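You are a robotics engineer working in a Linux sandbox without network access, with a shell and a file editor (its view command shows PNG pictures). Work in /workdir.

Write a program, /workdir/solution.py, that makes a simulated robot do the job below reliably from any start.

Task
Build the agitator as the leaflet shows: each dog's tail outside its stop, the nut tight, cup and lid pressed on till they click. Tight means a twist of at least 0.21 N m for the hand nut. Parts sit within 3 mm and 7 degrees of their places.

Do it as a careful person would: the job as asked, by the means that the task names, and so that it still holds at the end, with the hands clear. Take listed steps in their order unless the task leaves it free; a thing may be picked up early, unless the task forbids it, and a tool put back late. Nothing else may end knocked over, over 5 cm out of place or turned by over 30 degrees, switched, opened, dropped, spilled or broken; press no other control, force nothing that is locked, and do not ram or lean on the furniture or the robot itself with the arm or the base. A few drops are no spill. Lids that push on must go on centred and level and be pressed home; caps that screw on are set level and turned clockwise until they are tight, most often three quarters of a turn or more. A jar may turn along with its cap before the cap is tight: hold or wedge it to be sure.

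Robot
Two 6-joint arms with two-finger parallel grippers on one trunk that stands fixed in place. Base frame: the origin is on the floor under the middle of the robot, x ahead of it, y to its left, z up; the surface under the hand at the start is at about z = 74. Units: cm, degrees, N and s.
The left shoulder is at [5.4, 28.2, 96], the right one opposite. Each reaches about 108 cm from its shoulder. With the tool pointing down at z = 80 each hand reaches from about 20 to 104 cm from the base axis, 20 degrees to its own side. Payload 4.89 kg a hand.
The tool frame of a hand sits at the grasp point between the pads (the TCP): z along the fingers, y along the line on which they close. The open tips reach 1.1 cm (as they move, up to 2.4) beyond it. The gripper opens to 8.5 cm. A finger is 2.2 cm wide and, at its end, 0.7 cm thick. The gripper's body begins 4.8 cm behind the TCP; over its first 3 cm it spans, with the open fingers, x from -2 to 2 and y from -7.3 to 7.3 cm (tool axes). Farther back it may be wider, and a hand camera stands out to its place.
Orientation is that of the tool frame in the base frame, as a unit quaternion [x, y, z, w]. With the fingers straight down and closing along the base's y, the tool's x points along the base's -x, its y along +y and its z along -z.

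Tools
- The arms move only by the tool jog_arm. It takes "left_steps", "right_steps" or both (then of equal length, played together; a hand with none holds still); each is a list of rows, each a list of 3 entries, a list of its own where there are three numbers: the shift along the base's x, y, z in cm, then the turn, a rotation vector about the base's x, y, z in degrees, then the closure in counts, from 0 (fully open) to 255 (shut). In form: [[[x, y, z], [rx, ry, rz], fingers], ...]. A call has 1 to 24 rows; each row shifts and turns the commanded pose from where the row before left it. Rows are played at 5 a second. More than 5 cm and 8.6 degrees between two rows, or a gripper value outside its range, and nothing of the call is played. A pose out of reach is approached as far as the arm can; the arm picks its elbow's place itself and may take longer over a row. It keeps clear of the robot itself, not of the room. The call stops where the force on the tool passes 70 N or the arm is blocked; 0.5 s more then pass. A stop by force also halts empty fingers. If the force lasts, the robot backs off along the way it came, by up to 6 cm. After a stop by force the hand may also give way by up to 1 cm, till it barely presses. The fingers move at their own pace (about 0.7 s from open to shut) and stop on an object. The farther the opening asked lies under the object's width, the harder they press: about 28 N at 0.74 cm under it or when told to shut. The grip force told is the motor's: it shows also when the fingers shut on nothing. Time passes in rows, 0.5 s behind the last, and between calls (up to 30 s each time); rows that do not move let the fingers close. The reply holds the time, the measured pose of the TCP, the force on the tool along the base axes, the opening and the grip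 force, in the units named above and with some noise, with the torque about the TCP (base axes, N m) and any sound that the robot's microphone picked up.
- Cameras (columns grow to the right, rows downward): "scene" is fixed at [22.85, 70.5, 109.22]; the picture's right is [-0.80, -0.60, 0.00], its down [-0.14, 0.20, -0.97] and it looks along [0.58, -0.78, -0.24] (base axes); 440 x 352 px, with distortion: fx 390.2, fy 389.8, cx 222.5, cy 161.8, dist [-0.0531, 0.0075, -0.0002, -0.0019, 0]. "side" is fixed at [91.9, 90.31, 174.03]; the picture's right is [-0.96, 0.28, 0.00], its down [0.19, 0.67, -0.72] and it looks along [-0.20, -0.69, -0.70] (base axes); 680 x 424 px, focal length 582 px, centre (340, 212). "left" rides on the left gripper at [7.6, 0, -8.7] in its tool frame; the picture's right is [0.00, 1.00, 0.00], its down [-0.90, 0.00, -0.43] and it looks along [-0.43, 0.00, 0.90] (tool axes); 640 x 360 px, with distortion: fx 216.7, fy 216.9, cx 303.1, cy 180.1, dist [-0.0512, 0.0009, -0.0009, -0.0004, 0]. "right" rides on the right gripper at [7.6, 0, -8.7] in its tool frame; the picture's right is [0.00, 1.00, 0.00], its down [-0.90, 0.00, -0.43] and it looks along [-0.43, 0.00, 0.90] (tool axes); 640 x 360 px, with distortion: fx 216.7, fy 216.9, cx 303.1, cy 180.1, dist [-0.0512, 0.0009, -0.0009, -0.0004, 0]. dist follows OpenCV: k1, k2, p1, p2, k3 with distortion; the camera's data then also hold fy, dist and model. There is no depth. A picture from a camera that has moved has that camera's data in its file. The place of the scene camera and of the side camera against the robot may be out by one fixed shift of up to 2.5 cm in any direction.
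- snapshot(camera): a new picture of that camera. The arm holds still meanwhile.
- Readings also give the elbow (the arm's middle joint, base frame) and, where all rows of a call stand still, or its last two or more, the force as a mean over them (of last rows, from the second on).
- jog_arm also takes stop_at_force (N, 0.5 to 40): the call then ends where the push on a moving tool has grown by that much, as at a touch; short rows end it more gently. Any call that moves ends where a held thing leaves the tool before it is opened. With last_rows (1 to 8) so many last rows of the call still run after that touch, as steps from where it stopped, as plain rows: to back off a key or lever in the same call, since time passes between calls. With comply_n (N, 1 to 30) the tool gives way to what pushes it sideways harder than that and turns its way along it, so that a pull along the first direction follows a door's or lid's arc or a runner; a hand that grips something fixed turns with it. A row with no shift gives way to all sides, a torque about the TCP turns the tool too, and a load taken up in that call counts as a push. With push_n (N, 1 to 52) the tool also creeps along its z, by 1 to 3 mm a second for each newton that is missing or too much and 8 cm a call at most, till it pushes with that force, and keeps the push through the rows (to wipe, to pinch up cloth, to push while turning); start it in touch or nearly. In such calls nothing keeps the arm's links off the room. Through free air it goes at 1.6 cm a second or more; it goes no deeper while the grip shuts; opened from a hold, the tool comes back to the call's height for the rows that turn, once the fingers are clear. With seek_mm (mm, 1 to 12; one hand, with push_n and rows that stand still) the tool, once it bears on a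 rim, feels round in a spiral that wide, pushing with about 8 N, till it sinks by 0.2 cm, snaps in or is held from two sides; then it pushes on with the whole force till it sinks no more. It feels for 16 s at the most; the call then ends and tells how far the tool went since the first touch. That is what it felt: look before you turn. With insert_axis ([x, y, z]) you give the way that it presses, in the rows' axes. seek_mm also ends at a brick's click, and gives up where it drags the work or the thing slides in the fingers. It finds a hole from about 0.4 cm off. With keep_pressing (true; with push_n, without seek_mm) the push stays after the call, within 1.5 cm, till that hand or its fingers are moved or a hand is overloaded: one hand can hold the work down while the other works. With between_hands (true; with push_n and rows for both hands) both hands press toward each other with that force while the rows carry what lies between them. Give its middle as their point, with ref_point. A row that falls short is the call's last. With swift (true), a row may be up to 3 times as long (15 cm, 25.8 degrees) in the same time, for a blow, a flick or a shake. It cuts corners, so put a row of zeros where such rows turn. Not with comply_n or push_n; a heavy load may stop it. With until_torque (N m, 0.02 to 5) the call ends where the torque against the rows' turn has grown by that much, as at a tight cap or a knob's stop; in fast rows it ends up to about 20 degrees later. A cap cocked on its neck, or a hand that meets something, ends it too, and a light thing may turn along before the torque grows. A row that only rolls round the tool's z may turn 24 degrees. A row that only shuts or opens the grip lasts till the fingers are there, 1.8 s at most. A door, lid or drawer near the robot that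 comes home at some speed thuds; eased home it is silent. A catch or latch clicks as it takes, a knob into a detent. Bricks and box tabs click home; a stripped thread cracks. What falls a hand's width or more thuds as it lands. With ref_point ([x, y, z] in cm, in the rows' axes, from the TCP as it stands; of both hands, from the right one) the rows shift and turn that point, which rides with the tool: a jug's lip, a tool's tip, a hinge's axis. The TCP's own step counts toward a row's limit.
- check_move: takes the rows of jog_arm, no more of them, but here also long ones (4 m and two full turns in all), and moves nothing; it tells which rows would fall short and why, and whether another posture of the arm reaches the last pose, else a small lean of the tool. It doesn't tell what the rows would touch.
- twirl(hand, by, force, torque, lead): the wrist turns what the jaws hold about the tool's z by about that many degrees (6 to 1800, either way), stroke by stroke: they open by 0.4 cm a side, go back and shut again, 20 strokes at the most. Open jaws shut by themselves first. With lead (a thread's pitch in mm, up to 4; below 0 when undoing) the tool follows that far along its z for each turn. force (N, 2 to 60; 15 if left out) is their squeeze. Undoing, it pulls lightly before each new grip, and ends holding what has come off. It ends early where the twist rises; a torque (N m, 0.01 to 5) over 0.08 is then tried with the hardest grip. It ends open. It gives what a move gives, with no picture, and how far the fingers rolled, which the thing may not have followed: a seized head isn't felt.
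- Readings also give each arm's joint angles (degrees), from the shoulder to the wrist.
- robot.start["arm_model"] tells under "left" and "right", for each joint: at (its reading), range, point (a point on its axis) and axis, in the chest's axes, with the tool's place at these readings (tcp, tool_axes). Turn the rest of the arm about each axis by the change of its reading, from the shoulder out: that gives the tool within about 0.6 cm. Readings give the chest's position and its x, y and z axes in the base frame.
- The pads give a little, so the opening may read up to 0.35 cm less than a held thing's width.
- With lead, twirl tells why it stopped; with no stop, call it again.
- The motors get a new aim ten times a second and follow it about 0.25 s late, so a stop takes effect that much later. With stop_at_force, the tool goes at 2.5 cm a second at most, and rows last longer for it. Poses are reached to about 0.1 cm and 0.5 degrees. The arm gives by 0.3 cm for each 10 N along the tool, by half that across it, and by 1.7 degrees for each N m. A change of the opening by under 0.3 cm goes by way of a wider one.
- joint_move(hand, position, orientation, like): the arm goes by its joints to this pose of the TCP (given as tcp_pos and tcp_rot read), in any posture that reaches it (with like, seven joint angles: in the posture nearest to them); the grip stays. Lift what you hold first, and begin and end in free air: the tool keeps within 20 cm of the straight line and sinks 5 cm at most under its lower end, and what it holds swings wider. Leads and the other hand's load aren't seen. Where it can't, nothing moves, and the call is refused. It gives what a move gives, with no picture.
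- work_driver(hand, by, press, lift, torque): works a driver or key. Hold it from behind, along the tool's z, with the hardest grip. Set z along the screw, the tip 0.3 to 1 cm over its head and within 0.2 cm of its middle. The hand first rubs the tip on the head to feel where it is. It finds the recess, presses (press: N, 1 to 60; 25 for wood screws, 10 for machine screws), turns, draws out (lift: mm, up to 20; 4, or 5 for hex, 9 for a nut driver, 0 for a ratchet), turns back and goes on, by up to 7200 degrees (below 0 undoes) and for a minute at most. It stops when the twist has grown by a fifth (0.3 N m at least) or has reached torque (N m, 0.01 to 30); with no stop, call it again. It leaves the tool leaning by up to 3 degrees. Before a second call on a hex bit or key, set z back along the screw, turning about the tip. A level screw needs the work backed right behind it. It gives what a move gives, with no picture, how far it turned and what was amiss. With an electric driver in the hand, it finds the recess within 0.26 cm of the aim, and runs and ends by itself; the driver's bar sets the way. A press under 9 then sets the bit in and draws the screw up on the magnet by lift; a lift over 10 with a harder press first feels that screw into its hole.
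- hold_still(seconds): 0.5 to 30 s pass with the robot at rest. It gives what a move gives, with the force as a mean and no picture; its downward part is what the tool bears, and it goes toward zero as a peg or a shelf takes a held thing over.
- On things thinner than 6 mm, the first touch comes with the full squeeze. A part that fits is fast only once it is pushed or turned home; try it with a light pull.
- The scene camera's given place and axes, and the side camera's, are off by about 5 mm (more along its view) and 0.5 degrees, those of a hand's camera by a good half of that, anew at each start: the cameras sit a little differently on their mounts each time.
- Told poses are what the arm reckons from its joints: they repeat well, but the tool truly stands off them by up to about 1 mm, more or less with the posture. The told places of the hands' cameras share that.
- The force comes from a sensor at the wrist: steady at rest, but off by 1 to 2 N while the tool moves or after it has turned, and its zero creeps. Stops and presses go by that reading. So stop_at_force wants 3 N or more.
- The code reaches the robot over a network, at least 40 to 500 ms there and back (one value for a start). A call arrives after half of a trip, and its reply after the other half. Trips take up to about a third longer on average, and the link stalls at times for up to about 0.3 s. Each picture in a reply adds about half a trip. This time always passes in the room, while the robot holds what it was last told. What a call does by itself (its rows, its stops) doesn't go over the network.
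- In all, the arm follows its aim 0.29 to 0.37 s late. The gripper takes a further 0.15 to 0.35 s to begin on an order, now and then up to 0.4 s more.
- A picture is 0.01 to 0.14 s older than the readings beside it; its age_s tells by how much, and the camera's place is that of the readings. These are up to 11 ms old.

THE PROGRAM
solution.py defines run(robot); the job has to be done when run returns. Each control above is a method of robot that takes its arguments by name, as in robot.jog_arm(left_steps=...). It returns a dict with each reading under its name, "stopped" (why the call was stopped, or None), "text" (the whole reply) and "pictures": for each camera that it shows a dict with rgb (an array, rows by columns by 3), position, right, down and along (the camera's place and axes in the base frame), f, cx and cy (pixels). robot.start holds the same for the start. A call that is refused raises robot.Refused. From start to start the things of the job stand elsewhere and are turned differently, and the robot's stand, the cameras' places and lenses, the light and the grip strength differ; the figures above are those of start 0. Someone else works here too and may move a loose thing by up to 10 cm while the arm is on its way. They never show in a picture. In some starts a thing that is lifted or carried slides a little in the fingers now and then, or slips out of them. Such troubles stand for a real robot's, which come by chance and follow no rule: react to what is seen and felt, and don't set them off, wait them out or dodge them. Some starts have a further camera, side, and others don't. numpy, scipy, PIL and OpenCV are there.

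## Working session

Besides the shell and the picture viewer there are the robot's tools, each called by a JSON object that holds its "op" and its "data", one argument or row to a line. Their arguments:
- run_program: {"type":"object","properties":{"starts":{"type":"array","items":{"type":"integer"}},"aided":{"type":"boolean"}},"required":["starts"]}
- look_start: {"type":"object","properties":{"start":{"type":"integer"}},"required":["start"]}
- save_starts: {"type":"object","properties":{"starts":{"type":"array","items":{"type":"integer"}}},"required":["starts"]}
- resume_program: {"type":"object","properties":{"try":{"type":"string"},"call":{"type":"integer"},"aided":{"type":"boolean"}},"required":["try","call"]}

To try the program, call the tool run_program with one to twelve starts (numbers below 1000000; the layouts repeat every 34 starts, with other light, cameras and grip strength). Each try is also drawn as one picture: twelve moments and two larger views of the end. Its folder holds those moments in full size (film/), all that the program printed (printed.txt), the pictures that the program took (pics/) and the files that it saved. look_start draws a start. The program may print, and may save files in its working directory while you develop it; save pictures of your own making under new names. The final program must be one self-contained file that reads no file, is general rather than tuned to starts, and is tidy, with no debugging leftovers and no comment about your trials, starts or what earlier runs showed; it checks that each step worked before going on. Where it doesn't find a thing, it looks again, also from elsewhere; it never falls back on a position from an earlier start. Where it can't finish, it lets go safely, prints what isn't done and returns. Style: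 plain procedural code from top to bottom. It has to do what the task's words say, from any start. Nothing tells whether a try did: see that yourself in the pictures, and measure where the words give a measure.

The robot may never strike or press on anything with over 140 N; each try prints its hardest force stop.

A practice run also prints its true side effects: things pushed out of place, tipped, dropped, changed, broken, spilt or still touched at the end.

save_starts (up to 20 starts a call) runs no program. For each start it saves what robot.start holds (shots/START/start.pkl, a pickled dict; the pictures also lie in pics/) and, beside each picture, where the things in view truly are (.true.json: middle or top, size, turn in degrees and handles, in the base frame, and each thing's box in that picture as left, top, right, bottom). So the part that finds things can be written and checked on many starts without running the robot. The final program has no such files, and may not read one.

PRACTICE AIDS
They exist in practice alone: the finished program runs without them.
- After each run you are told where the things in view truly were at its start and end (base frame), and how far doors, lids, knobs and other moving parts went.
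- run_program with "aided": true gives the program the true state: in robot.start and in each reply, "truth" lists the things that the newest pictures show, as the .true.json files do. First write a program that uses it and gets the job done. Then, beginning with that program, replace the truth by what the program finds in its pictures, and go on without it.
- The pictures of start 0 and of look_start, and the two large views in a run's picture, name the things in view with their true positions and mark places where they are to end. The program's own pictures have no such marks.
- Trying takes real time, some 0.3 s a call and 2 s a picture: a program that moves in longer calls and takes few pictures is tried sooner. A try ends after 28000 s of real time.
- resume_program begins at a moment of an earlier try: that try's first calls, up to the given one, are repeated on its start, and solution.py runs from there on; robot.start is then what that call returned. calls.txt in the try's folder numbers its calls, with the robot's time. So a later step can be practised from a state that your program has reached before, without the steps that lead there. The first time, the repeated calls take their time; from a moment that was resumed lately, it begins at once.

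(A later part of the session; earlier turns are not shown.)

```bash
cd /workdir; wc -l src/*; cat src/a_model.py
```

```text
  169 src/a_model.py
  260 src/b_vision.py
  250 src/c_arm.py
  146 src/d_plan.py
  286 src/e_find.py
  312 src/f_steps.py
   73 src/g_run.py
 1496 total
"""Builds the agitator: ring, auger, cam, four dogs, disc, nut, cup and lid."""
import itertools

import cv2
import numpy as np
from scipy.spatial.transform import Rotation

UP = np.array([0.0, 0.0, 1.0])
FLIP = np.diag([-1.0, 1.0, -1.0])
HANDS = ("left", "right")
state = {}


class Trouble(Exception):
    """A step did not work."""


# ---------------------------------------------------------------- geometry

def turn(vector):
    return Rotation.from_rotvec(vector, degrees=True).as_matrix()


def turn_z(angle):
    c, s = np.cos(np.radians(angle)), np.sin(np.radians(angle))
    return np.array([[c, -s, 0.0], [s, c, 0.0], [0.0, 0.0, 1.0]])


def turn_vector(matrix):
    return Rotation.from_matrix(matrix).as_rotvec(degrees=True)


def wrap(angle, period=360.0):
    return (angle + period / 2) % period - period / 2


def bearing(vector):
    return float(np.degrees(np.arctan2(vector[1], vector[0])))


def flat_distance(a, b):
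    return float(np.hypot(a[0] - b[0], a[1] - b[1]))


def yaw_of(matrix):
    return bearing([matrix[0, 0] + matrix[1, 1], matrix[1, 0] - matrix[0, 1]])


def tilt_of(matrix):
    return float(np.degrees(np.arccos(min(1.0, matrix[2, 2]))))


def tool_rotation(heading, lean):
    """Fingers down, their tips leaning towards the heading; the camera is then behind them."""
    return turn_z(heading) @ turn([0.0, -lean, 0.0]) @ FLIP


# ---------------------------------------------------------------- shapes (cm)

def circle(radius, x=0.0, y=0.0, start=0.0, end=360.0):
    """Points of an outline and their outward normals; a radius below 0 makes a hole."""
    count = int(np.clip(abs(radius) * 20, 10, 72))
    angles = np.radians(np.linspace(start, end, count, endpoint=False))
    normals = np.stack([np.cos(angles), np.sin(angles)], 1)
    return np.array([x, y]) + abs(radius) * normals, np.sign(radius) * normals


def polyline(corners, spacing=0.25):
    points, normals = [], []
    for a, b in zip(np.array(corners[:-1]), np.array(corners[1:])):
        length = np.linalg.norm(b - a)
        count = int(length / spacing) + 2
        points.append(np.linspace(a, b, count))
        normals.append(np.tile([(b - a)[1] / length, -(b - a)[0] / length], (count, 1)))
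    return np.vstack(points), np.vstack(normals)


def square(half):
    corners = [(half, half), (-half, half), (-half, -half), (half, -half), (half, half)]
    return polyline(corners if half > 0 else corners[::-1])


def quarters(points):
    return [np.array(points) @ turn_z(90 * k).T for k in range(4)]


STUD_TOP, PIN_RADIUS, PIN_TOP, PLATE_TOP, DOG_HEIGHT, TAIL_ANGLE = 23.8, 2.6, 1.55, 0.4, 1.8, 67.0
PINS = quarters([PIN_RADIUS, 0.0, 0.0])
HEAD = circle(0.6, start=48, end=325)
TAIL = polyline([(0.45, -0.42), (1.78, -0.155), (1.78, 0.155), (0.45, 0.42)], 0.2)
FINS = [line @ turn_z(45).T for side in (-0.25, 0.25)
        for ends in ([(3.4, side, 8.53), (5.8, side, 6.29)], [(6.3, side, 5.87), (10.2, side, 2.93)])
        for line in quarters(ends + [(0.03, side, 0)])]

# walls: (outline, top, bottom or None); lines: straight edges (end, end, side from which they show);
# solids, and bulk that the camera can see past: upright tubes (x, y, inner radius, outer radius, bottom, top)
SHAPES = {
    "base": dict(
        walls=[(circle(11.18), 0.45, None), (circle(3.0), 9.6, None), (circle(1.69), 18.85, 9.6),
               (square(0.68), 20.2, 19.1), (circle(0.385), 23.65, 20.25)],
        lines=FINS,
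        solids=[(0, 0, 0, 11.18, 0, 0.45), (0, 0, 0, 3.0, 0, 9.6), (0, 0, 0, 1.69, 9.6, 18.85),
                (0, 0, 0, 0.68, 18.85, 20.2), (0, 0, 0, 0.385, 20.2, 23.8)],
        bulk=[(0, 0, 0, r, 0, top) for r, top in ((11.2, 3.5), (9.5, 5.0), (7.5, 7.0), (5.0, 9.0), (1.69, 19.1))]),
    "ring": dict(
        walls=[(circle(2.88), 0.85, 0.0), (circle(-1.81), 0.85, 0.0)],
        solids=[(0, 0, 1.81, 2.88, 0, 0.85)]),
    "auger": dict(
        walls=[(circle(4.38), 9.65, 8.2), (circle(-4.0), 9.65, 8.5), (circle(-1.73), 8.5, None)],
        solids=[(0, 0, 4.0, 4.38, 8.5, 9.65), (0, 0, 1.73, 4.38, 8.2, 8.5), (0, 0, 1.73, 3.3, 0, 8.2)],
        bulk=[(0, 0, 0, 4.55, 0, 8.0)]),
    "cam": dict(
        walls=[(circle(3.79), PLATE_TOP, 0.0), (square(1.045), 1.4, PLATE_TOP), (square(-0.74), 1.4, None)]
        + [(circle(0.19, x, y), PIN_TOP, PLATE_TOP) for x, y, _ in PINS],
        solids=[(0, 0, 0, 3.79, 0, PLATE_TOP), (0, 0, 0, 1.045, PLATE_TOP, 1.4)]
        + [(x, y, 0, 0.19, PLATE_TOP, PIN_TOP) for x, y, _ in PINS]),
    "dog": dict(
        walls=[((np.vstack([HEAD[0], TAIL[0]]), np.vstack([HEAD[1], TAIL[1]])), DOG_HEIGHT, 0.0),
               (circle(-0.245), DOG_HEIGHT, None)],
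        solids=[(x, 0, 0, r, 0, DOG_HEIGHT) for x, r in ((0, 0.6), (0.7, 0.36), (1.2, 0.26), (1.6, 0.18))]),
    "disc": dict(
        walls=[(circle(3.69), 1.0, None), (circle(1.25), 2.15, 1.0), (circle(-0.41), 2.18, None)],
        solids=[(0, 0, 0, 3.69, 0.7, 1.0), (0, 0, 0, 1.25, 1.0, 2.15)]),
    "nut": dict(
        walls=[(circle(1.39), 1.5, 0.4), (circle(-0.41), 1.55, None)],
        solids=[(0, 0, 0, 1.39, 0.4, 1.5)]),
    "cup": dict(
        walls=[(circle(4.73), 8.45, 0.0), (circle(-4.41), 8.45, 5.4)],
        solids=[(0, 0, 4.41, 4.73, 0, 8.45), (0, 0, 0, 4.73, 5.0, 5.4)]),
    "lid": dict(
        walls=[(circle(4.745), 0.88, None), (circle(1.3), 2.3, 0.88)],
        solids=[(0, 0, 0, 4.745, 0.5, 0.88), (0, 0, 0, 1.3, 0.88, 2.3)]),
    "rest": dict(
        walls=[(circle(1.47), 0.75, 0.0), (circle(-1.0), 0.75, 0.0)],
        solids=[(0, 0, 0, 1.47, 0, 0.75)]),
    "leaflet": dict(
        walls=[], solids=[],
        lines=[np.array(ends + [UP]) for ends in ([(0, -21, 0), (0, 21, 0)], [(0, -21, 0), (9.65, -21, 26.5)],
                                                  [(0, 21, 0), (9.65, 21, 26.5)])]),
}


def new_thing(kind, position, yaw=0.0):
    """A thing's position is the middle of its underside; a dog's x axis runs along its tail."""
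    state["named"] = state.get("named", 0) + 1
    return dict(name=state["named"], kind=kind, pos=np.array(position, float), rot=turn_z(yaw), place="table")


def radius_of(kind):
    return max([np.hypot(x, y) + outer for x, y, _, outer, _, _ in SHAPES[kind]["solids"]], default=0.0)


def fingertip(width):
    """How far the fingertips stand beyond the TCP at this opening."""
    return float(np.sqrt(33.05 - (width / 2 - 0.57) ** 2) - 3.29)


def gripper_pieces(width):
    """Convex pieces of the gripper: a polygon in the tool's y and z, and a half width along x."""
    a, t = width / 2, fingertip(width)
    knee_y, knee_z = 6.3 + 0.07 * width, -6.3 - 0.28 * width
    side = [([(a, t), (a + 0.72, t), (a + 0.72, t - 3.75), (a, t - 3.75)], 1.1),
            ([(a + 0.7, t - 0.65), (a + 1.1, t - 0.65), (a + 1.15, t - 1.5), (a + 0.7, t - 1.5)], 0.75),
            ([(a + 0.7, t - 1.5), (a + 1.15, t - 1.5), (a + 1.4, t - 4.2), (a + 0.7, t - 4.2)], 1.3),
            ([(a + 0.1, t - 3.9), (a + 1.3, t - 4.0), (a + 3.1, t - 4.7), (a + 3.1, t - 5.4), (a + 0.1, t - 5.0)], 1.2),
            ([(a + 0.1, t - 4.9), (a + 1.3, t - 4.9), (2.0, -7.7), (0.7, -7.7)], 1.95),
            ([(a + 3.1, t - 4.9), (a + 1.5, t - 5.0), (knee_y - 2.2, knee_z), (knee_y, knee_z)], 1.0)]
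    pieces = [(np.array(corners) * [sign, 1], half) for corners, half in side for sign in (1, -1)]
    return pieces + [(np.array([(-3.0, -5.9), (3.0, -5.9), (3.6, -8.0), (-3.6, -8.0)]), 3.2)]
```

```bash
cd /workdir; cat src/b_vision.py
```

```text
# ---------------------------------------------------------------- pictures

def slopes(image):
    """The strength of the edges in an image, and their direction as a vector at twice its angle."""
    gx, gy = (np.atleast_3d(cv2.Sobel(image, -1, *order, scale=0.125)) for order in ((1, 0), (0, 1)))
    return (gx * gx + gy * gy).sum(2), np.dstack([(gx * gx - gy * gy).sum(2), 2 * (gx * gy).sum(2)])


def edge_data(image):
    power, grain = slopes(image)
    noise = float(np.median(power)) + 0.05
    return dict(image=image, grain=grain / (power + 8 * noise)[..., None], noise=np.sqrt(noise))


def make_view(picture, hand):
    image = cv2.GaussianBlur(picture["rgb"].astype(np.float32), (0, 0), 0.7)
    view = dict(edge_data(image), hand=hand, lens=picture, tool=tool_pose(hand), width=opening(hand),
                pos=np.array(picture["position"], float),
                rot=np.array([picture["right"], picture["down"], picture["along"]], float).T)
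    view["free"] = finger_mask(view)
    unclipped = image[image.max(2) < 250]
    white = np.median(unclipped[unclipped.sum(1) >= np.percentile(unclipped.sum(1), 92)], axis=0)
    view["orange"] = dict(view, **edge_data(image[..., 0] - image[..., 2] * (white[0] / white[2])))
    return view


def suited(view, group):
    """The dogs stand out best where only the orange of a picture is kept."""
    return view["orange"] if group[0]["kind"] == "dog" else view


def camera_pose(view):
    error = state["camera_error"][view["hand"]]
    return view["pos"] + view["rot"] @ error[:3], view["rot"] @ turn(error[3:])


def to_pixels(view, local):
    lens = view["lens"]
    depth = np.maximum(local[..., 2], 0.5)
    x, y = np.clip(local[..., 0] / depth, -2.3, 2.3), np.clip(local[..., 1] / depth, -1.4, 1.4)
    k1, k2, p1, p2, k3 = map(float, lens.get("dist", [0] * 5))
    r = x * x + y * y
    scale = 1 + r * (k1 + r * (k2 + r * k3))
    return np.stack([lens["f"] * (x * scale + 2 * p1 * x * y + p2 * (r + 2 * x * x)) + lens["cx"],
                     lens.get("fy", lens["f"]) * (y * scale + p1 * (r + 2 * y * y) + 2 * p2 * x * y) + lens["cy"]], -1)


def project(view, points):
    position, rotation = camera_pose(view)
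    return to_pixels(view, (points - position) @ rotation)


def sample(image, pixels, method=cv2.INTER_LINEAR):
    return cv2.remap(image, pixels.astype(np.float32), None, method)


def finger_mask(view):
    """1 where the picture shows the room, 0 on the gripper and at the border."""
    position, rotation = view["tool"]
    free = np.zeros(view["image"].shape[:2], np.uint8)
    free[1:-1, 1:-1] = 1
    for corners, half in gripper_pieces(view["width"]):
        points = np.array([(x, y, z) for x in (-half, half) for y, z in corners])
        pixels = project(view, position + points @ rotation.T)
        cv2.fillConvexPoly(free, cv2.convexHull(np.round(pixels).astype(np.int32)), 0)
    return cv2.erode(free, np.ones((7, 7), np.uint8)).astype(np.float32)


def model_edges(kind, eye):
    """Points and directions of the edges that face an eye, in the thing's own frame."""
    points, directions = [], []

    def add_line(a, b, spacing):
        count = int(np.clip(np.linalg.norm(b - a) / spacing, 2, 20))
        points.append(a + np.outer((np.arange(count) + 1) / (count + 1), b - a))
        directions.append(np.tile((b - a) / np.linalg.norm(b - a), (count, 1)))

    for (outline, normals), top, bottom in SHAPES[kind]["walls"]:
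        facing = ((eye[:2] - outline) * normals).sum(1)
        along = np.stack([-normals[:, 1], normals[:, 0], 0 * facing], 1)
        rims = [(top, (facing > 0) | (eye[2] > top))] + ([] if bottom is None else [(bottom, facing > 0)])
        for height, shown in rims:
            points.append(np.insert(outline[shown], 2, height, axis=1))
            directions.append(along[shown])
        if bottom is not None:
            for i in np.flatnonzero((facing > 0) != np.roll(facing > 0, 1)):
                spot = outline[i] + (outline[i - 1] - outline[i]) * facing[i] / (facing[i] - facing[i - 1])
                add_line(np.append(spot, bottom), np.append(spot, top), 0.3)
    for a, b, side in SHAPES[kind].get("lines", []):
        if (eye - a) @ side > 0:
            add_line(a, b, 0.8)
    return np.vstack(points), np.vstack(directions)


def hidden(points, eye, things):
    """Which points lie behind one of the things."""
    result = np.zeros(len(points), bool)
    for thing in things:
        start = (points - thing["pos"]) @ thing["rot"]
        ray = (eye - points) @ thing["rot"]
        rise = np.where(abs(ray[:, 2]) < 1e-6, 1e-6, ray[:, 2])
        for x, y, inner, outer, bottom, top in SHAPES[thing["kind"]]["solids"]:
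            ends = np.clip([(bottom + 0.03 - start[:, 2]) / rise, (top - 0.03 - start[:, 2]) / rise], 0, 1)
            enter, leave = ends.min(0), ends.max(0)
            offset = start[:, :2] - (x, y)
            nearest = np.clip(-(offset * ray[:, :2]).sum(1) / (ray[:, :2] ** 2).sum(1).clip(1e-9), enter, leave)
            radii = [np.hypot(*(offset + s[:, None] * ray[:, :2]).T) for s in (nearest, enter, leave)]
            result |= (leave > enter) & (radii[0] < outer - 0.04) & (np.maximum(*radii[1:]) > inner + 0.04)
    return result


def visible_edges(view, group):
    """The edges of a group of things that a view should show, in the base frame."""
    eye = camera_pose(view)[0]
    points, directions = [], []
    for thing in group:
        p, d = model_edges(thing["kind"], (eye - thing["pos"]) @ thing["rot"])
        points.append(thing["pos"] + p @ thing["rot"].T)
        directions.append(d @ thing["rot"].T)
    points, directions = np.vstack(points), np.vstack(directions)
    others = [t for t in state["things"] if all(t["name"] != g["name"] for g in group)]
    shown = sample(view["free"], project(view, points)[None])[0] > 0.9
    shown &= ~hidden(points, eye, list(group) + others)
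    return points[shown], directions[shown]


def pixel_normals(view, points, directions):
    pixels = project(view, points)
    along = project(view, points + 0.02 * directions) - pixels
    along /= np.linalg.norm(along, axis=1).clip(1e-9)[:, None]
    return pixels, np.stack([-along[:, 1], along[:, 0]], 1)


def find_edges(view, pixels, normals, reach):
    """How far along each normal the best edge lies (pixels), and how clear it is (0 to 1)."""
    steps = np.arange(-reach - 1, reach + 1.01, 0.25)
    line = pixels[:, None] + steps[None, :, None] * normals[:, None]
    along = normals[:, None, ::-1] * [1, -1]
    profile = np.atleast_3d(sum(sample(view["image"], line + k * along, cv2.INTER_CUBIC) for k in (-0.9, 0, 0.9)) / 3)
    slope = np.linalg.norm(profile[:, 4:] - profile[:, :-4], axis=2)
    steps = steps[3:-3]
    peaks = (slope[:, 1:-1] >= slope[:, 2:]) & (slope[:, 1:-1] >= slope[:, :-2])
    merit = np.sqrt(slope[:, 1:-1]) * peaks * np.exp(-0.5 * (steps / reach) ** 2)
    best, rows = merit.argmax(1), np.arange(len(pixels))
    before, peak, after = (slope[rows, best + k] for k in range(3))
    offsets = steps[best] + 0.25 * np.clip(0.5 * (before - after) / np.minimum(before - 2 * peak + after, -1e-6), -1, 1)
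    return offsets, (merit.max(1) > 0) * peak ** 3 / (peak ** 3 + (3.5 * view["noise"]) ** 3)


def pivot_of(group):
    """A group turns about its first member, a held part about the place where it is gripped."""
    return group[0]["pos"] + (group[0]["rot"] @ group[0]["grip"] if group[0]["place"] == "hand" else 0)


def displace(group, change):
    """Shifts (cm) and turns (degrees) a group of things."""
    pivot, rotation = pivot_of(group), turn(change[3:])
    for thing in group:
        thing["pos"] = pivot + change[:3] + rotation @ (thing["pos"] - pivot)
        thing["rot"] = rotation @ thing["rot"]


def moved(group, change):
    """A displaced copy of a group."""
    copy = [dict(thing) for thing in group]
    displace(copy, change)
    return copy


def fit(views, groups, freedom, reaches=(3, 2, 1.5, 1.5), camera_freedom=(0,) * 6):
    """Moves the groups, and the camera on its mount, until their edges lie on those in the views.

    The freedoms are the expected errors: three in cm and three in degrees."""
    spread = np.concatenate([np.tile(freedom, len(groups)), camera_freedom]).astype(float)
    total = np.zeros(len(spread))
    for reach in reaches:
        rows, offsets, clarity = [np.zeros((0, len(spread)))], [[]], [[]]
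        for view in views:
            eye, axes = camera_pose(view)
            for k, group in enumerate(groups):
                points, directions = visible_edges(view, group)
                if len(points) < 6:
                    continue
                pixels, normals = pixel_normals(view, points, directions)
                local = (points - eye) @ axes
                slope = np.stack([((to_pixels(view, local + 0.01 * axis) - pixels) * normals).sum(1) / 0.01
                                  for axis in np.eye(3)], 1)
                row = np.zeros((len(points), len(spread)))
                row[:, 6 * k:6 * k + 3] = slope @ axes.T
                row[:, 6 * k + 3:6 * k + 6] = np.radians(np.cross(points - pivot_of(group), slope @ axes.T))
                row[:, -6:] = np.hstack([-slope, np.radians(np.cross(slope, local))])
                offset, clear = find_edges(suited(view, group), pixels, normals, reach)
                rows.append(row * spread)
                offsets.append(offset)
                clarity.append(clear)
        rows, offsets, clarity = np.vstack(rows), np.concatenate(offsets), np.concatenate(clarity)
        step = np.zeros(len(spread))
        for _ in range(6):
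            weights = clarity / (1 + ((offsets - rows @ step) / (0.3 * reach)) ** 2)
            step = np.linalg.solve(rows.T @ (rows * weights[:, None]) + np.eye(len(spread)),
                                   rows.T @ (weights * offsets) - total)
        total += step
        for k, group in enumerate(groups):
            displace(group, (step * spread)[6 * k:6 * k + 6])
        state["camera_error"][views[0]["hand"]] += (step * spread)[-6:]


def agreement(view, group):
    """The share of a group's expected edges that the view shows, and how many were expected."""
    points, directions = visible_edges(view, group)
    if len(points) < 6:
        return 0.0, 0
    offsets, clarity = find_edges(suited(view, group), *pixel_normals(view, points, directions), 2.5)
    return float(np.mean(clarity * np.exp(-0.5 * (offsets / 0.7) ** 2))), len(points)


def scan(views, group, changes):
    """A rough score for each of many small changes of a group's pose."""
    pivot, score, count = pivot_of(group), np.zeros(len(changes)), 15
    rotations = turn(changes[:, 3:]).transpose(0, 2, 1) if changes[:, 3:].any() else np.eye(3)
    for view in views:
        points, directions = (a[::1 + len(a) // 90] for a in visible_edges(view, group))
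        if len(points) < 6:
            continue
        normals = pixel_normals(view, points, directions)[1]
        wanted = np.stack([normals[:, 0] ** 2 - normals[:, 1] ** 2, 2 * normals.prod(1)], 1)
        eye, axes = camera_pose(view)
        local = (points - pivot) @ (rotations @ axes) + ((pivot - eye + changes[:, :3]) @ axes)[:, None]
        pixels = to_pixels(view, local.astype(np.float32))
        score += ((sample(suited(view, group)["grain"], pixels) * wanted).sum(2) * sample(view["free"], pixels)).sum(1)
        count += len(points)
    return score / count


def level_grid(span, spacing):
    steps = np.arange(-round(span / spacing), round(span / spacing) + 1) * spacing
    return np.array([(x, y, 0, 0, 0, 0) for x in steps for y in steps], float)


def follow(view, group, changes, freedom, tries=1, margin=0.02):
    """Fits a group from where it was expected, and from the likeliest changes if that is clearly better.

    Returns its agreement, and whether one of the changes was taken."""
    score, starts = scan([view], group, changes), [np.zeros(6)]
    scale = np.ptp(changes, axis=0).clip(1e-6)
    for _ in range(tries):
        starts.append(changes[score.argmax()])
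        score[np.linalg.norm((changes - starts[-1]) / scale, axis=1) < 0.15] = -1
    results = []
    for start in starts:
        trial = moved(group, start)
        fit([view], [trial], freedom)
        size = start.any() + 2 * np.linalg.norm(start[:3]) + 0.1 * np.linalg.norm(start[3:])
        results.append((agreement(view, trial)[0] - margin * size, start.any(), trial))
    _, changed, best = max(results, key=lambda result: result[0])
    for thing, found in zip(group, best):
        thing.update(found)
    return agreement(view, group)[0], changed
```

```bash
cd /workdir; cat src/c_arm.py src/d_plan.py
```

```text
# ---------------------------------------------------------------- the arms

def read_arm(start, hand):
    """The lengths of an arm, from the robot's own model."""
    model, chest = start["arm_model"][hand], np.array(start["chest axes"])
    points = start["chest position"] + np.array(model["point"] + [model["tcp"]]) @ chest
    axes = np.array(model["axis"]) @ chest
    knuckle = (points[6] - points[5]) @ axes[5]
    wrist = points[5] + knuckle * axes[5]
    span = sum(np.linalg.norm(np.cross(points[b] - points[a], axes[1])) for a, b in ((1, 3), (3, 4)))
    return dict(root=points[0], span=span, offset=(wrist - points[0]) @ axes[1], knuckle=abs(knuckle),
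                tool=np.linalg.norm(points[7] - wrist))


def posture(hand, position, rotation):
    """For a tool pose: the reach to spare (cm), the wrist's roll (degrees) and the wrist's joints."""
    arm = state["arms"][hand]
    wrist = position - arm["tool"] * rotation[:, 2]
    distance = max(flat_distance(wrist, arm["root"]), 20.0)
    side = turn_z(bearing(wrist - arm["root"]) - np.degrees(np.arcsin(arm["offset"] / distance)))[:, 1]
    out = np.cross(rotation[:, 2], side)
    out /= np.linalg.norm(out)
    knuckle = wrist - arm["knuckle"] * out
    bend = knuckle - arm["offset"] * side
    roll = bearing([-out @ rotation[:, 0], -out @ rotation[:, 1]])
    return arm["span"] - np.linalg.norm(bend - arm["root"]), roll, np.array([wrist, knuckle, bend])


def spare_reach(hand, position, rotation):
    spare, roll, _ = posture(hand, position, rotation)
    return spare if abs(roll) < 160 else -1.0


def outward(hand, position):
    return bearing(position - state["arms"][hand]["root"])


def within_reach(hand, position, rotation):
    """A position on the way, drawn in towards the shoulder as far as the arm needs it."""
    for _ in range(5):
        position = position - max(0.0, 0.6 - posture(hand, position, rotation)[0]) * turn_z(outward(hand, position))[:, 0]
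    return position


def unwrapped(hand, position, heading):
    """A heading as the wrist reaches it: within half a turn of straight out."""
    return outward(hand, position) + wrap(heading - outward(hand, position))


def other_hand(hand):
    return HANDS[hand == "left"]


def tool_pose(hand):
    reading = state["reading"]
    return np.array(reading[hand + "_tcp_pos"], float), Rotation.from_quat(reading[hand + "_tcp_rot"]).as_matrix()


def opening(hand):
    return state["reading"][hand + "_gripper_width"]


def order(name, **arguments):
    """Gives the robot an order and keeps its readings; a held part rides with the tool."""
    try:
        reply = getattr(state["robot"], name)(**arguments)
    except state["robot"].Refused as refusal:
        raise Trouble(f"the robot refused: {refusal}")
    state["heard"] += str(reply.get("heard", ""))
    if "left_tcp_pos" in reply:
        state["reading"] = reply
    if state["held"]:
        hand, part, offset, rotation = state["held"]
        position, axes = tool_pose(hand)
        part["pos"], part["rot"] = position + axes @ offset, axes @ rotation
        if opening(hand) < 0.4 * part["width"]:
            state["held"] = None
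            raise Trouble(f"the {part['kind']} slipped out of the fingers")
    return reply


def note_held(hand, part):
    position, axes = tool_pose(hand)
    state["held"] = (hand, part, (part["pos"] - position) @ axes, axes.T @ part["rot"])
    part["place"] = "hand"


def look(hand):
    return make_view(order("snapshot", camera=hand)["pictures"][hand], hand)


def play(hand, steps, **options):
    """Plays steps (shift, turn); returns why they were stopped, or None."""
    rows = [[np.round(shift, 4).tolist(), np.round(spin, 4).tolist(), state["closure"][hand]] for shift, spin in steps]
    for first in range(0, len(rows), 24):
        reply = order("jog_arm", **{hand + "_steps": rows[first:first + 24]}, **options)
        if "out of reach" in reply["text"]:
            raise Trouble("the arm fell short")
        if reply["stopped"]:
            return reply["stopped"]
    return None


def move(hand, poses, stride=4.0, **options):
    """Goes through the poses in straight lines, turning the way that the wrist's range allows."""
    def heading_and_tilt(position, rotation):
        heading = unwrapped(hand, position, yaw_of(rotation @ FLIP))
        return heading, turn_z(-heading) @ rotation @ FLIP

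    path = [tool_pose(hand)]
    for (p0, r0), (p1, r1) in zip(path + poses, poses):
        (h0, t0), (h1, t1) = heading_and_tilt(p0, r0), heading_and_tilt(p1, r1)
        tilt = turn_vector(t0.T @ t1)
        count = int(max(np.linalg.norm(p1 - p0) / stride, (abs(h1 - h0) + np.linalg.norm(tilt)) / 8.2)) + 1
        for share in np.arange(1, count + 1) / count:
            rotation = turn_z(h0 + share * (h1 - h0)) @ t0 @ turn(share * tilt) @ FLIP
            path.append((within_reach(hand, p0 + share * (p1 - p0), rotation), rotation))
    path[-1] = poses[-1]
    return play(hand, [(p1 - p0, turn_vector(r1 @ r0.T)) for (p0, r0), (p1, r1) in zip(path, path[1:])], **options)


def move_freely(hand, poses, stride=4.0):
    stopped = move(hand, poses, stride)
    if stopped:
        raise Trouble(stopped)


def shift(hand, vector, stride=4.0, **options):
    count = int(np.linalg.norm(vector) / stride) + 1
    return play(hand, [(np.array(vector) / count, np.zeros(3))] * count, **options)


def settle(hand, position, rotation, tolerance=0.04, tries=4):
    """Moves until the readings agree with the pose; the arm itself stops a little off."""
    for attempt in range(tries):
        now, axes = tool_pose(hand)
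        if flat_distance(now, position) < tolerance and abs(now[2] - position[2]) < 0.15 \
                and np.linalg.norm(turn_vector(rotation @ axes.T)) < 0.8:
            return
        gain = 0.7 if attempt else 1.0
        move_freely(hand, [(now + gain * (position - now), turn(gain * turn_vector(rotation @ axes.T)) @ axes)], 2.0)


def ask_opening(hand, width):
    """The fingers go to this width with the next move."""
    state["closure"][hand] = int(np.clip(round((8.52 - width) / 0.0335), 0, 255))


def set_opening(hand, width):
    ask_opening(hand, width)
    play(hand, [(np.zeros(3), np.zeros(3))] * 2)


def free_height():
    """Nothing on the board stands as high as this."""
    return state["board"] + (31.0 if any(thing["kind"] == "cup" for thing in assembly()) else 25.5)


def travel(hand, position, rotation):
    """Takes an empty hand up, across and down to a pose, after the other hand has made room."""
    if state["busy"] == other_hand(hand):
        park(other_hand(hand))
    state["busy"] = hand
    now, axes = tool_pose(hand)
    height = free_height() + 3
    poses = [(np.array([*now[:2], height]), axes)] if now[2] < height - 0.5 else []
    if position[2] < height - 0.5:
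        poses.append((np.array([*position[:2], height]), rotation))
    move_freely(hand, poses + [(position, rotation)])


def wall_gap(hand, position, rotation):
    """How far inside the end of the bench the wrist's joints stay."""
    spot, normal = state["wall"]
    return float(((posture(hand, position, rotation)[2] - spot) @ normal).min())


def park_pose(hand):
    """A pose drawn back and aside from the base, as far as the wall allows."""
    for swing in range(45, -1, -3):
        aside = outward(hand, state["middle"]) + (swing if hand == "left" else -swing)
        position = state["arms"][hand]["root"] + 46 * turn_z(aside)[:, 0]
        position[2] = state["board"] + 36
        if wall_gap(hand, position, tool_rotation(aside, 0)) > 8:
            break
    return position, tool_rotation(aside, 0)


def park(hand):
    state["busy"] = hand
    travel(hand, *state["parks"][hand])
    state["busy"] = None


def note_wall(spot, yaw):
    state["wall"] = (np.array(spot, float), turn_z(yaw)[:, 1])
    state["parks"] = {hand: park_pose(hand) for hand in HANDS}
    state["parked"] = {}
    for hand, pose in state["parks"].items():
        joints = posture(hand, *pose)[2]
        state["parked"][other_hand(hand)] = np.vstack([joints, (joints[0] + state["arms"][hand]["root"]) / 2])[:, :2]


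def has_room(hand, position, rotation):
    """Whether the wrist keeps clear of the wall and of the other, parked arm."""
    joints = np.vstack([posture(hand, position, rotation)[2], position])[:, None, :2]
    return wall_gap(hand, position, rotation) > 3 and np.linalg.norm(joints - state["parked"][hand], axis=2).min() > 16


# ---------------------------------------------------------------- room for the gripper

def gripper_balls(width):
    """Balls (x, y, z, radius) in the tool's frame that stand for the gripper and its camera."""
    key = round(width, 1)
    if key not in state["balls"]:
        balls = [(7.6, y, -8.9, 2.0) for y in (-0.6, 0.6)] + [(5.0, 0, -10.0, 1.8), (0, 0, -11, 4.2), (0, 0, -16, 4.5)]
        balls += [(-4.0, y, z, 1.5) for y in (-1, 1) for z in (-7.3, -9.7)]
        balls += [(x, y, -5.7, 0.9) for x in (-2, -1, 0, 1, 2) for y in (-2, -1, 0, 1, 2)]
        for corners, half in gripper_pieces(key):
            outline = polyline(np.vstack([corners, corners[:1]]), 0.7)[0]
            balls += [(x, y, z, 0) for y, z in np.unique(outline, axis=0) for x in np.linspace(-half, half, int(half * 2) + 3)]
        state["balls"][key] = np.array(balls)
    return state["balls"][key]


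def placed_balls(hand, position, rotation, width):
    """The balls of the gripper and of the wrist at a pose, in the base frame."""
    balls = gripper_balls(width)
    wrist = np.insert(posture(hand, position, rotation)[2], 3, 6.5, axis=1)
    return np.vstack([np.column_stack([position + balls[:, :3] @ rotation.T, balls[:, 3]]), wrist])


def clearance(balls, things):
    """The least gap between the things and balls that have come down from above."""
    centres, radii = balls[:, :3], balls[:, 3]
    least = (centres[:, 2] - radii)[radii > 0].min() - state["board"] - 0.5
    for thing in things:
        if flat_distance(thing["pos"], centres[0]) > (70 if thing["kind"] in ("base", "leaflet") else 30):
            continue
        x, y, z = ((centres - thing["pos"]) @ thing["rot"]).T
        if thing["kind"] == "leaflet":
            slope = (abs(x - 9.65) - 9.65) * 0.94 + z * 0.342
            least = min(least, (np.maximum.reduce([slope, abs(y) - 21, z - 26.5]) - radii).min())
        for cx, cy, inner, outer, _, top in SHAPES[thing["kind"]]["solids"] + SHAPES[thing["kind"]].get("bulk", []):
            radial = np.hypot(x - cx, y - cy)
            beside = np.maximum(radial - outer, inner - radial) if inner else radial - outer
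            least = min(least, (np.maximum(beside, z - top) - radii).min())
    return least


# ---------------------------------------------------------------- choosing a grasp

# low: height of the pads' lowest corner on the part; gap: how much wider the fingers open for it;
# ways: (tool heading against the part's own, None for any; part's offset ahead and sideways; width)
GRIPS = {
    "ring": dict(low=0.12, gap=1.6, ways=[(None, 0, 0, 5.76)]),
    "auger": dict(low=8.65, gap=1.6, ways=[(None, 0, side * 4.15, 0.5) for side in (1, -1)]),
    "cam": dict(low=0.9, gap=0.6, ways=[(90 * k, 0, 0, 2.1) for k in range(4)]),
    "dog": dict(low=1.1, gap=1.2, ways=[(180 * k + off, 0, 0, 1.2) for k in (0, 1) for off in (0, -12, 12)]
                + [(90 * side, 0, side * 0.59, 2.38) for side in (1, -1)]),
    "disc": dict(low=1.12, gap=1.6, ways=[(None, 0, 0, 2.56)]),
    "nut": dict(low=0.15, gap=1.6, ways=[(None, 0, 0, 2.76)]),
    "cup": dict(low=6.2, gap=2.0, ways=[(None, 0, side * 4.53, 0.44) for side in (1, -1)]),
    "lid": dict(low=1.05, gap=1.6, ways=[(None, 0, 0, 2.6)]),
}
# heights over the board of each part's underside: where it first meets its seat, where it is let go, where it ends
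ENTRY = dict(ring=19.1, auger=19.1, cam=20.25, dog=20.65, disc=23.8, nut=23.8, cup=20.15, lid=28.0)
RELEASE = dict(ring=12.7, auger=10.45, cam=19.05, dog=19.45, disc=20.45, nut=23.3, cup=19.6, lid=27.5)
SEAT = dict(RELEASE, ring=9.6, nut=22.65, cup=19.55, lid=27.4)
LEANS = (0, 5, 10, 15, 20, 25, 30, 35, 40, -10, -20, -30, -40)
LET_GO = 0.55


def standing(kind=None, but=None):
    return [t for t in state["things"] if t["place"] != "hand" and t is not but and kind in (None, t["kind"])]


def the(kind):
    return next(t for t in state["things"] if t["kind"] == kind)


def assembly():
    return [the("base")] + [t for t in state["things"] if t["place"] == "built" and t["kind"] != "base"]


def grasp_pose(kind, way, lean, spot, heading):
    """The tool's pose for holding a part that stands upright at a spot."""
    _, ahead, aside, width = way
    rotation = tool_rotation(heading, lean)
    across = np.clip(0.03 * lean, -0.8, 0.8)
    touch = spot + turn_z(heading) @ [-ahead, -aside, GRIPS[kind]["low"] + (1.1 - abs(across)) * np.sin(np.radians(abs(lean)))]
    return touch - rotation @ [across, 0, fingertip(width)], rotation


def pose_cost(hand, pose, rise, width, things, room):
    """How awkward a pose is that the hand comes down to from so much higher; None if it is impossible."""
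    position, rotation = pose
    spare = min(spare_reach(hand, position + lift * UP, rotation) for lift in (0, rise))
    if spare < 0.8 or not has_room(hand, position, rotation):
        return None
    gap = clearance(placed_balls(hand, position, rotation, width), things)
    if gap < 0.25 * room:
        return None
    roll = abs(posture(hand, position, rotation)[1])
    return 4 * max(0, 5 - spare) + 40 * max(0, 1 - gap / room) + 0.03 * roll + 0.2 * max(0, roll - 130)


def best_heading(hand, kind, way, lean, spot, yaws, picking, things):
    """The least awkward heading, and its cost, for holding a part at a spot with one of these yaws."""
    grip = GRIPS[kind]
    headings = outward(hand, spot) + np.arange(-150, 151, 15) if way[0] is None else np.add(yaws, way[0])
    options = []
    for heading in headings:
        cost = pose_cost(hand, grasp_pose(kind, way, lean, spot, heading), max(free_height() - spot[2], 1.0),
                         way[3] + (grip["gap"] if picking else LET_GO), things, 1.2 if picking else 0.3)
        if cost is not None:
            options.append((cost, heading))
    return min(options, default=None)


def plan_grasps(part, targets):
    """The best way to take a part to each of the targets (spot, yaws) that it can be taken to."""
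    kind, plans, others = part["kind"], {}, standing(but=part)
    for hand, way, lean in itertools.product(state["hands"], GRIPS[kind]["ways"], LEANS):
        effort = 0.3 * abs(lean) + 0.03 * max(0, abs(lean) - 20) ** 2 + (15 if kind == "dog" and way[2] else 0)
        effort += 0.3 * abs(wrap(way[0] or 0, 90))
        if all(key in plans and plans[key]["cost"] < effort for key in targets):
            continue
        pick = best_heading(hand, kind, way, lean, part["pos"], [yaw_of(part["rot"])], True, others)
        for key, (spot, yaws) in targets.items() if pick else []:
            put = best_heading(hand, kind, way, lean, spot, yaws, False, others)
            if put and (key not in plans or effort + pick[0] + put[0] < plans[key]["cost"]):
                plans[key] = dict(cost=effort + pick[0] + put[0], part=part, hand=hand, way=way, lean=lean,
                                  pick=pick[1], put=put[1], target=key)
    return plans


def target_of(kind, pin, height):
    """Where a part belongs, at a height over the board, and the yaw that it needs (None for any)."""
    base = the("base")
    if kind == "dog":
        cam = the("cam")
        spot, yaw = cam["pos"] + cam["rot"] @ PINS[pin], yaw_of(cam["rot"]) + 90 * pin + TAIL_ANGLE
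    else:
        spot, yaw = base["pos"], yaw_of(base["rot"]) if kind == "cam" else None
    return np.array([*spot[:2], base["pos"][2] + height]), yaw


def free_seats(kind):
    seats = {}
    for pin in range(4 if kind == "dog" else 1):
        spot, yaw = target_of(kind, pin, RELEASE[kind])
        if all(flat_distance(spot, thing["pos"]) > 1 for thing in assembly() if thing["kind"] == kind):
            seats[pin] = (spot, [yaw] if kind == "dog" else yaw_of(the("base")["rot"]) + np.arange(0, 360, 90))
    return seats


def plan_mounting(parts, seats):
    """Shares the seats out among the parts and returns the easiest plan of those, or None."""
    plans = [plan_grasps(part, seats) for part in parts]
    shares = [[options[pin] for options, pin in zip(plans, pins) if pin in options]
              for pins in itertools.permutations(seats)]
    best = min(shares, key=lambda share: sum(plan["cost"] - 100 for plan in share))
    return min(best, key=lambda plan: plan["cost"], default=None)


def plan_relay(part, seats):
    """A plan to stand a part nearer, and turned so that it is easy to mount from there; or None."""
    targets, plans = {}, []
    for side in (-24, -10, 10, 24):
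        spots = [state["middle"] + turn_z(state["forward"]) @ [ahead, side + aside, 0]
                 for ahead in np.linspace(radius_of(part["kind"]) - 15.5, 0, 8) for aside in range(-4, 5, 2)]
        gaps = [min(flat_distance(spot, thing["pos"]) - radius_of(thing["kind"]) for thing in standing(but=part))
                for spot in spots]
        if max(gaps) > radius_of(part["kind"]) + 1.5:
            for yaw in range(0, 360, 30) if part["kind"] == "dog" else [yaw_of(part["rot"])]:
                targets[side, yaw] = (spots[int(np.argmax(gaps))], [yaw])
    things = state["things"]
    for key, plan in plan_grasps(part, targets).items():
        state["things"] = [thing for thing in things if thing is not part]
        onward = plan_grasps(dict(part, pos=targets[key][0], rot=turn_z(key[1])), seats).values()
        plans += [dict(plan, spot=targets[key][0], cost=plan["cost"] + then["cost"]) for then in onward]
    state["things"] = things
    return min(plans, key=lambda plan: plan["cost"], default=None)


def upright_hand(spot, swing):
    """The hand that reaches a spot with the least lean, while it swings so far each way; and that lean."""
    for lean in range(0, 41, 2):
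        spare, hand = max((min(spare_reach(hand, spot, tool_rotation(outward(hand, spot) + angle, lean))
                               for angle in (-swing, swing)), hand) for hand in state["hands"])
        if spare > 1.5:
            return hand, lean
    raise Trouble("the base is out of reach")
```

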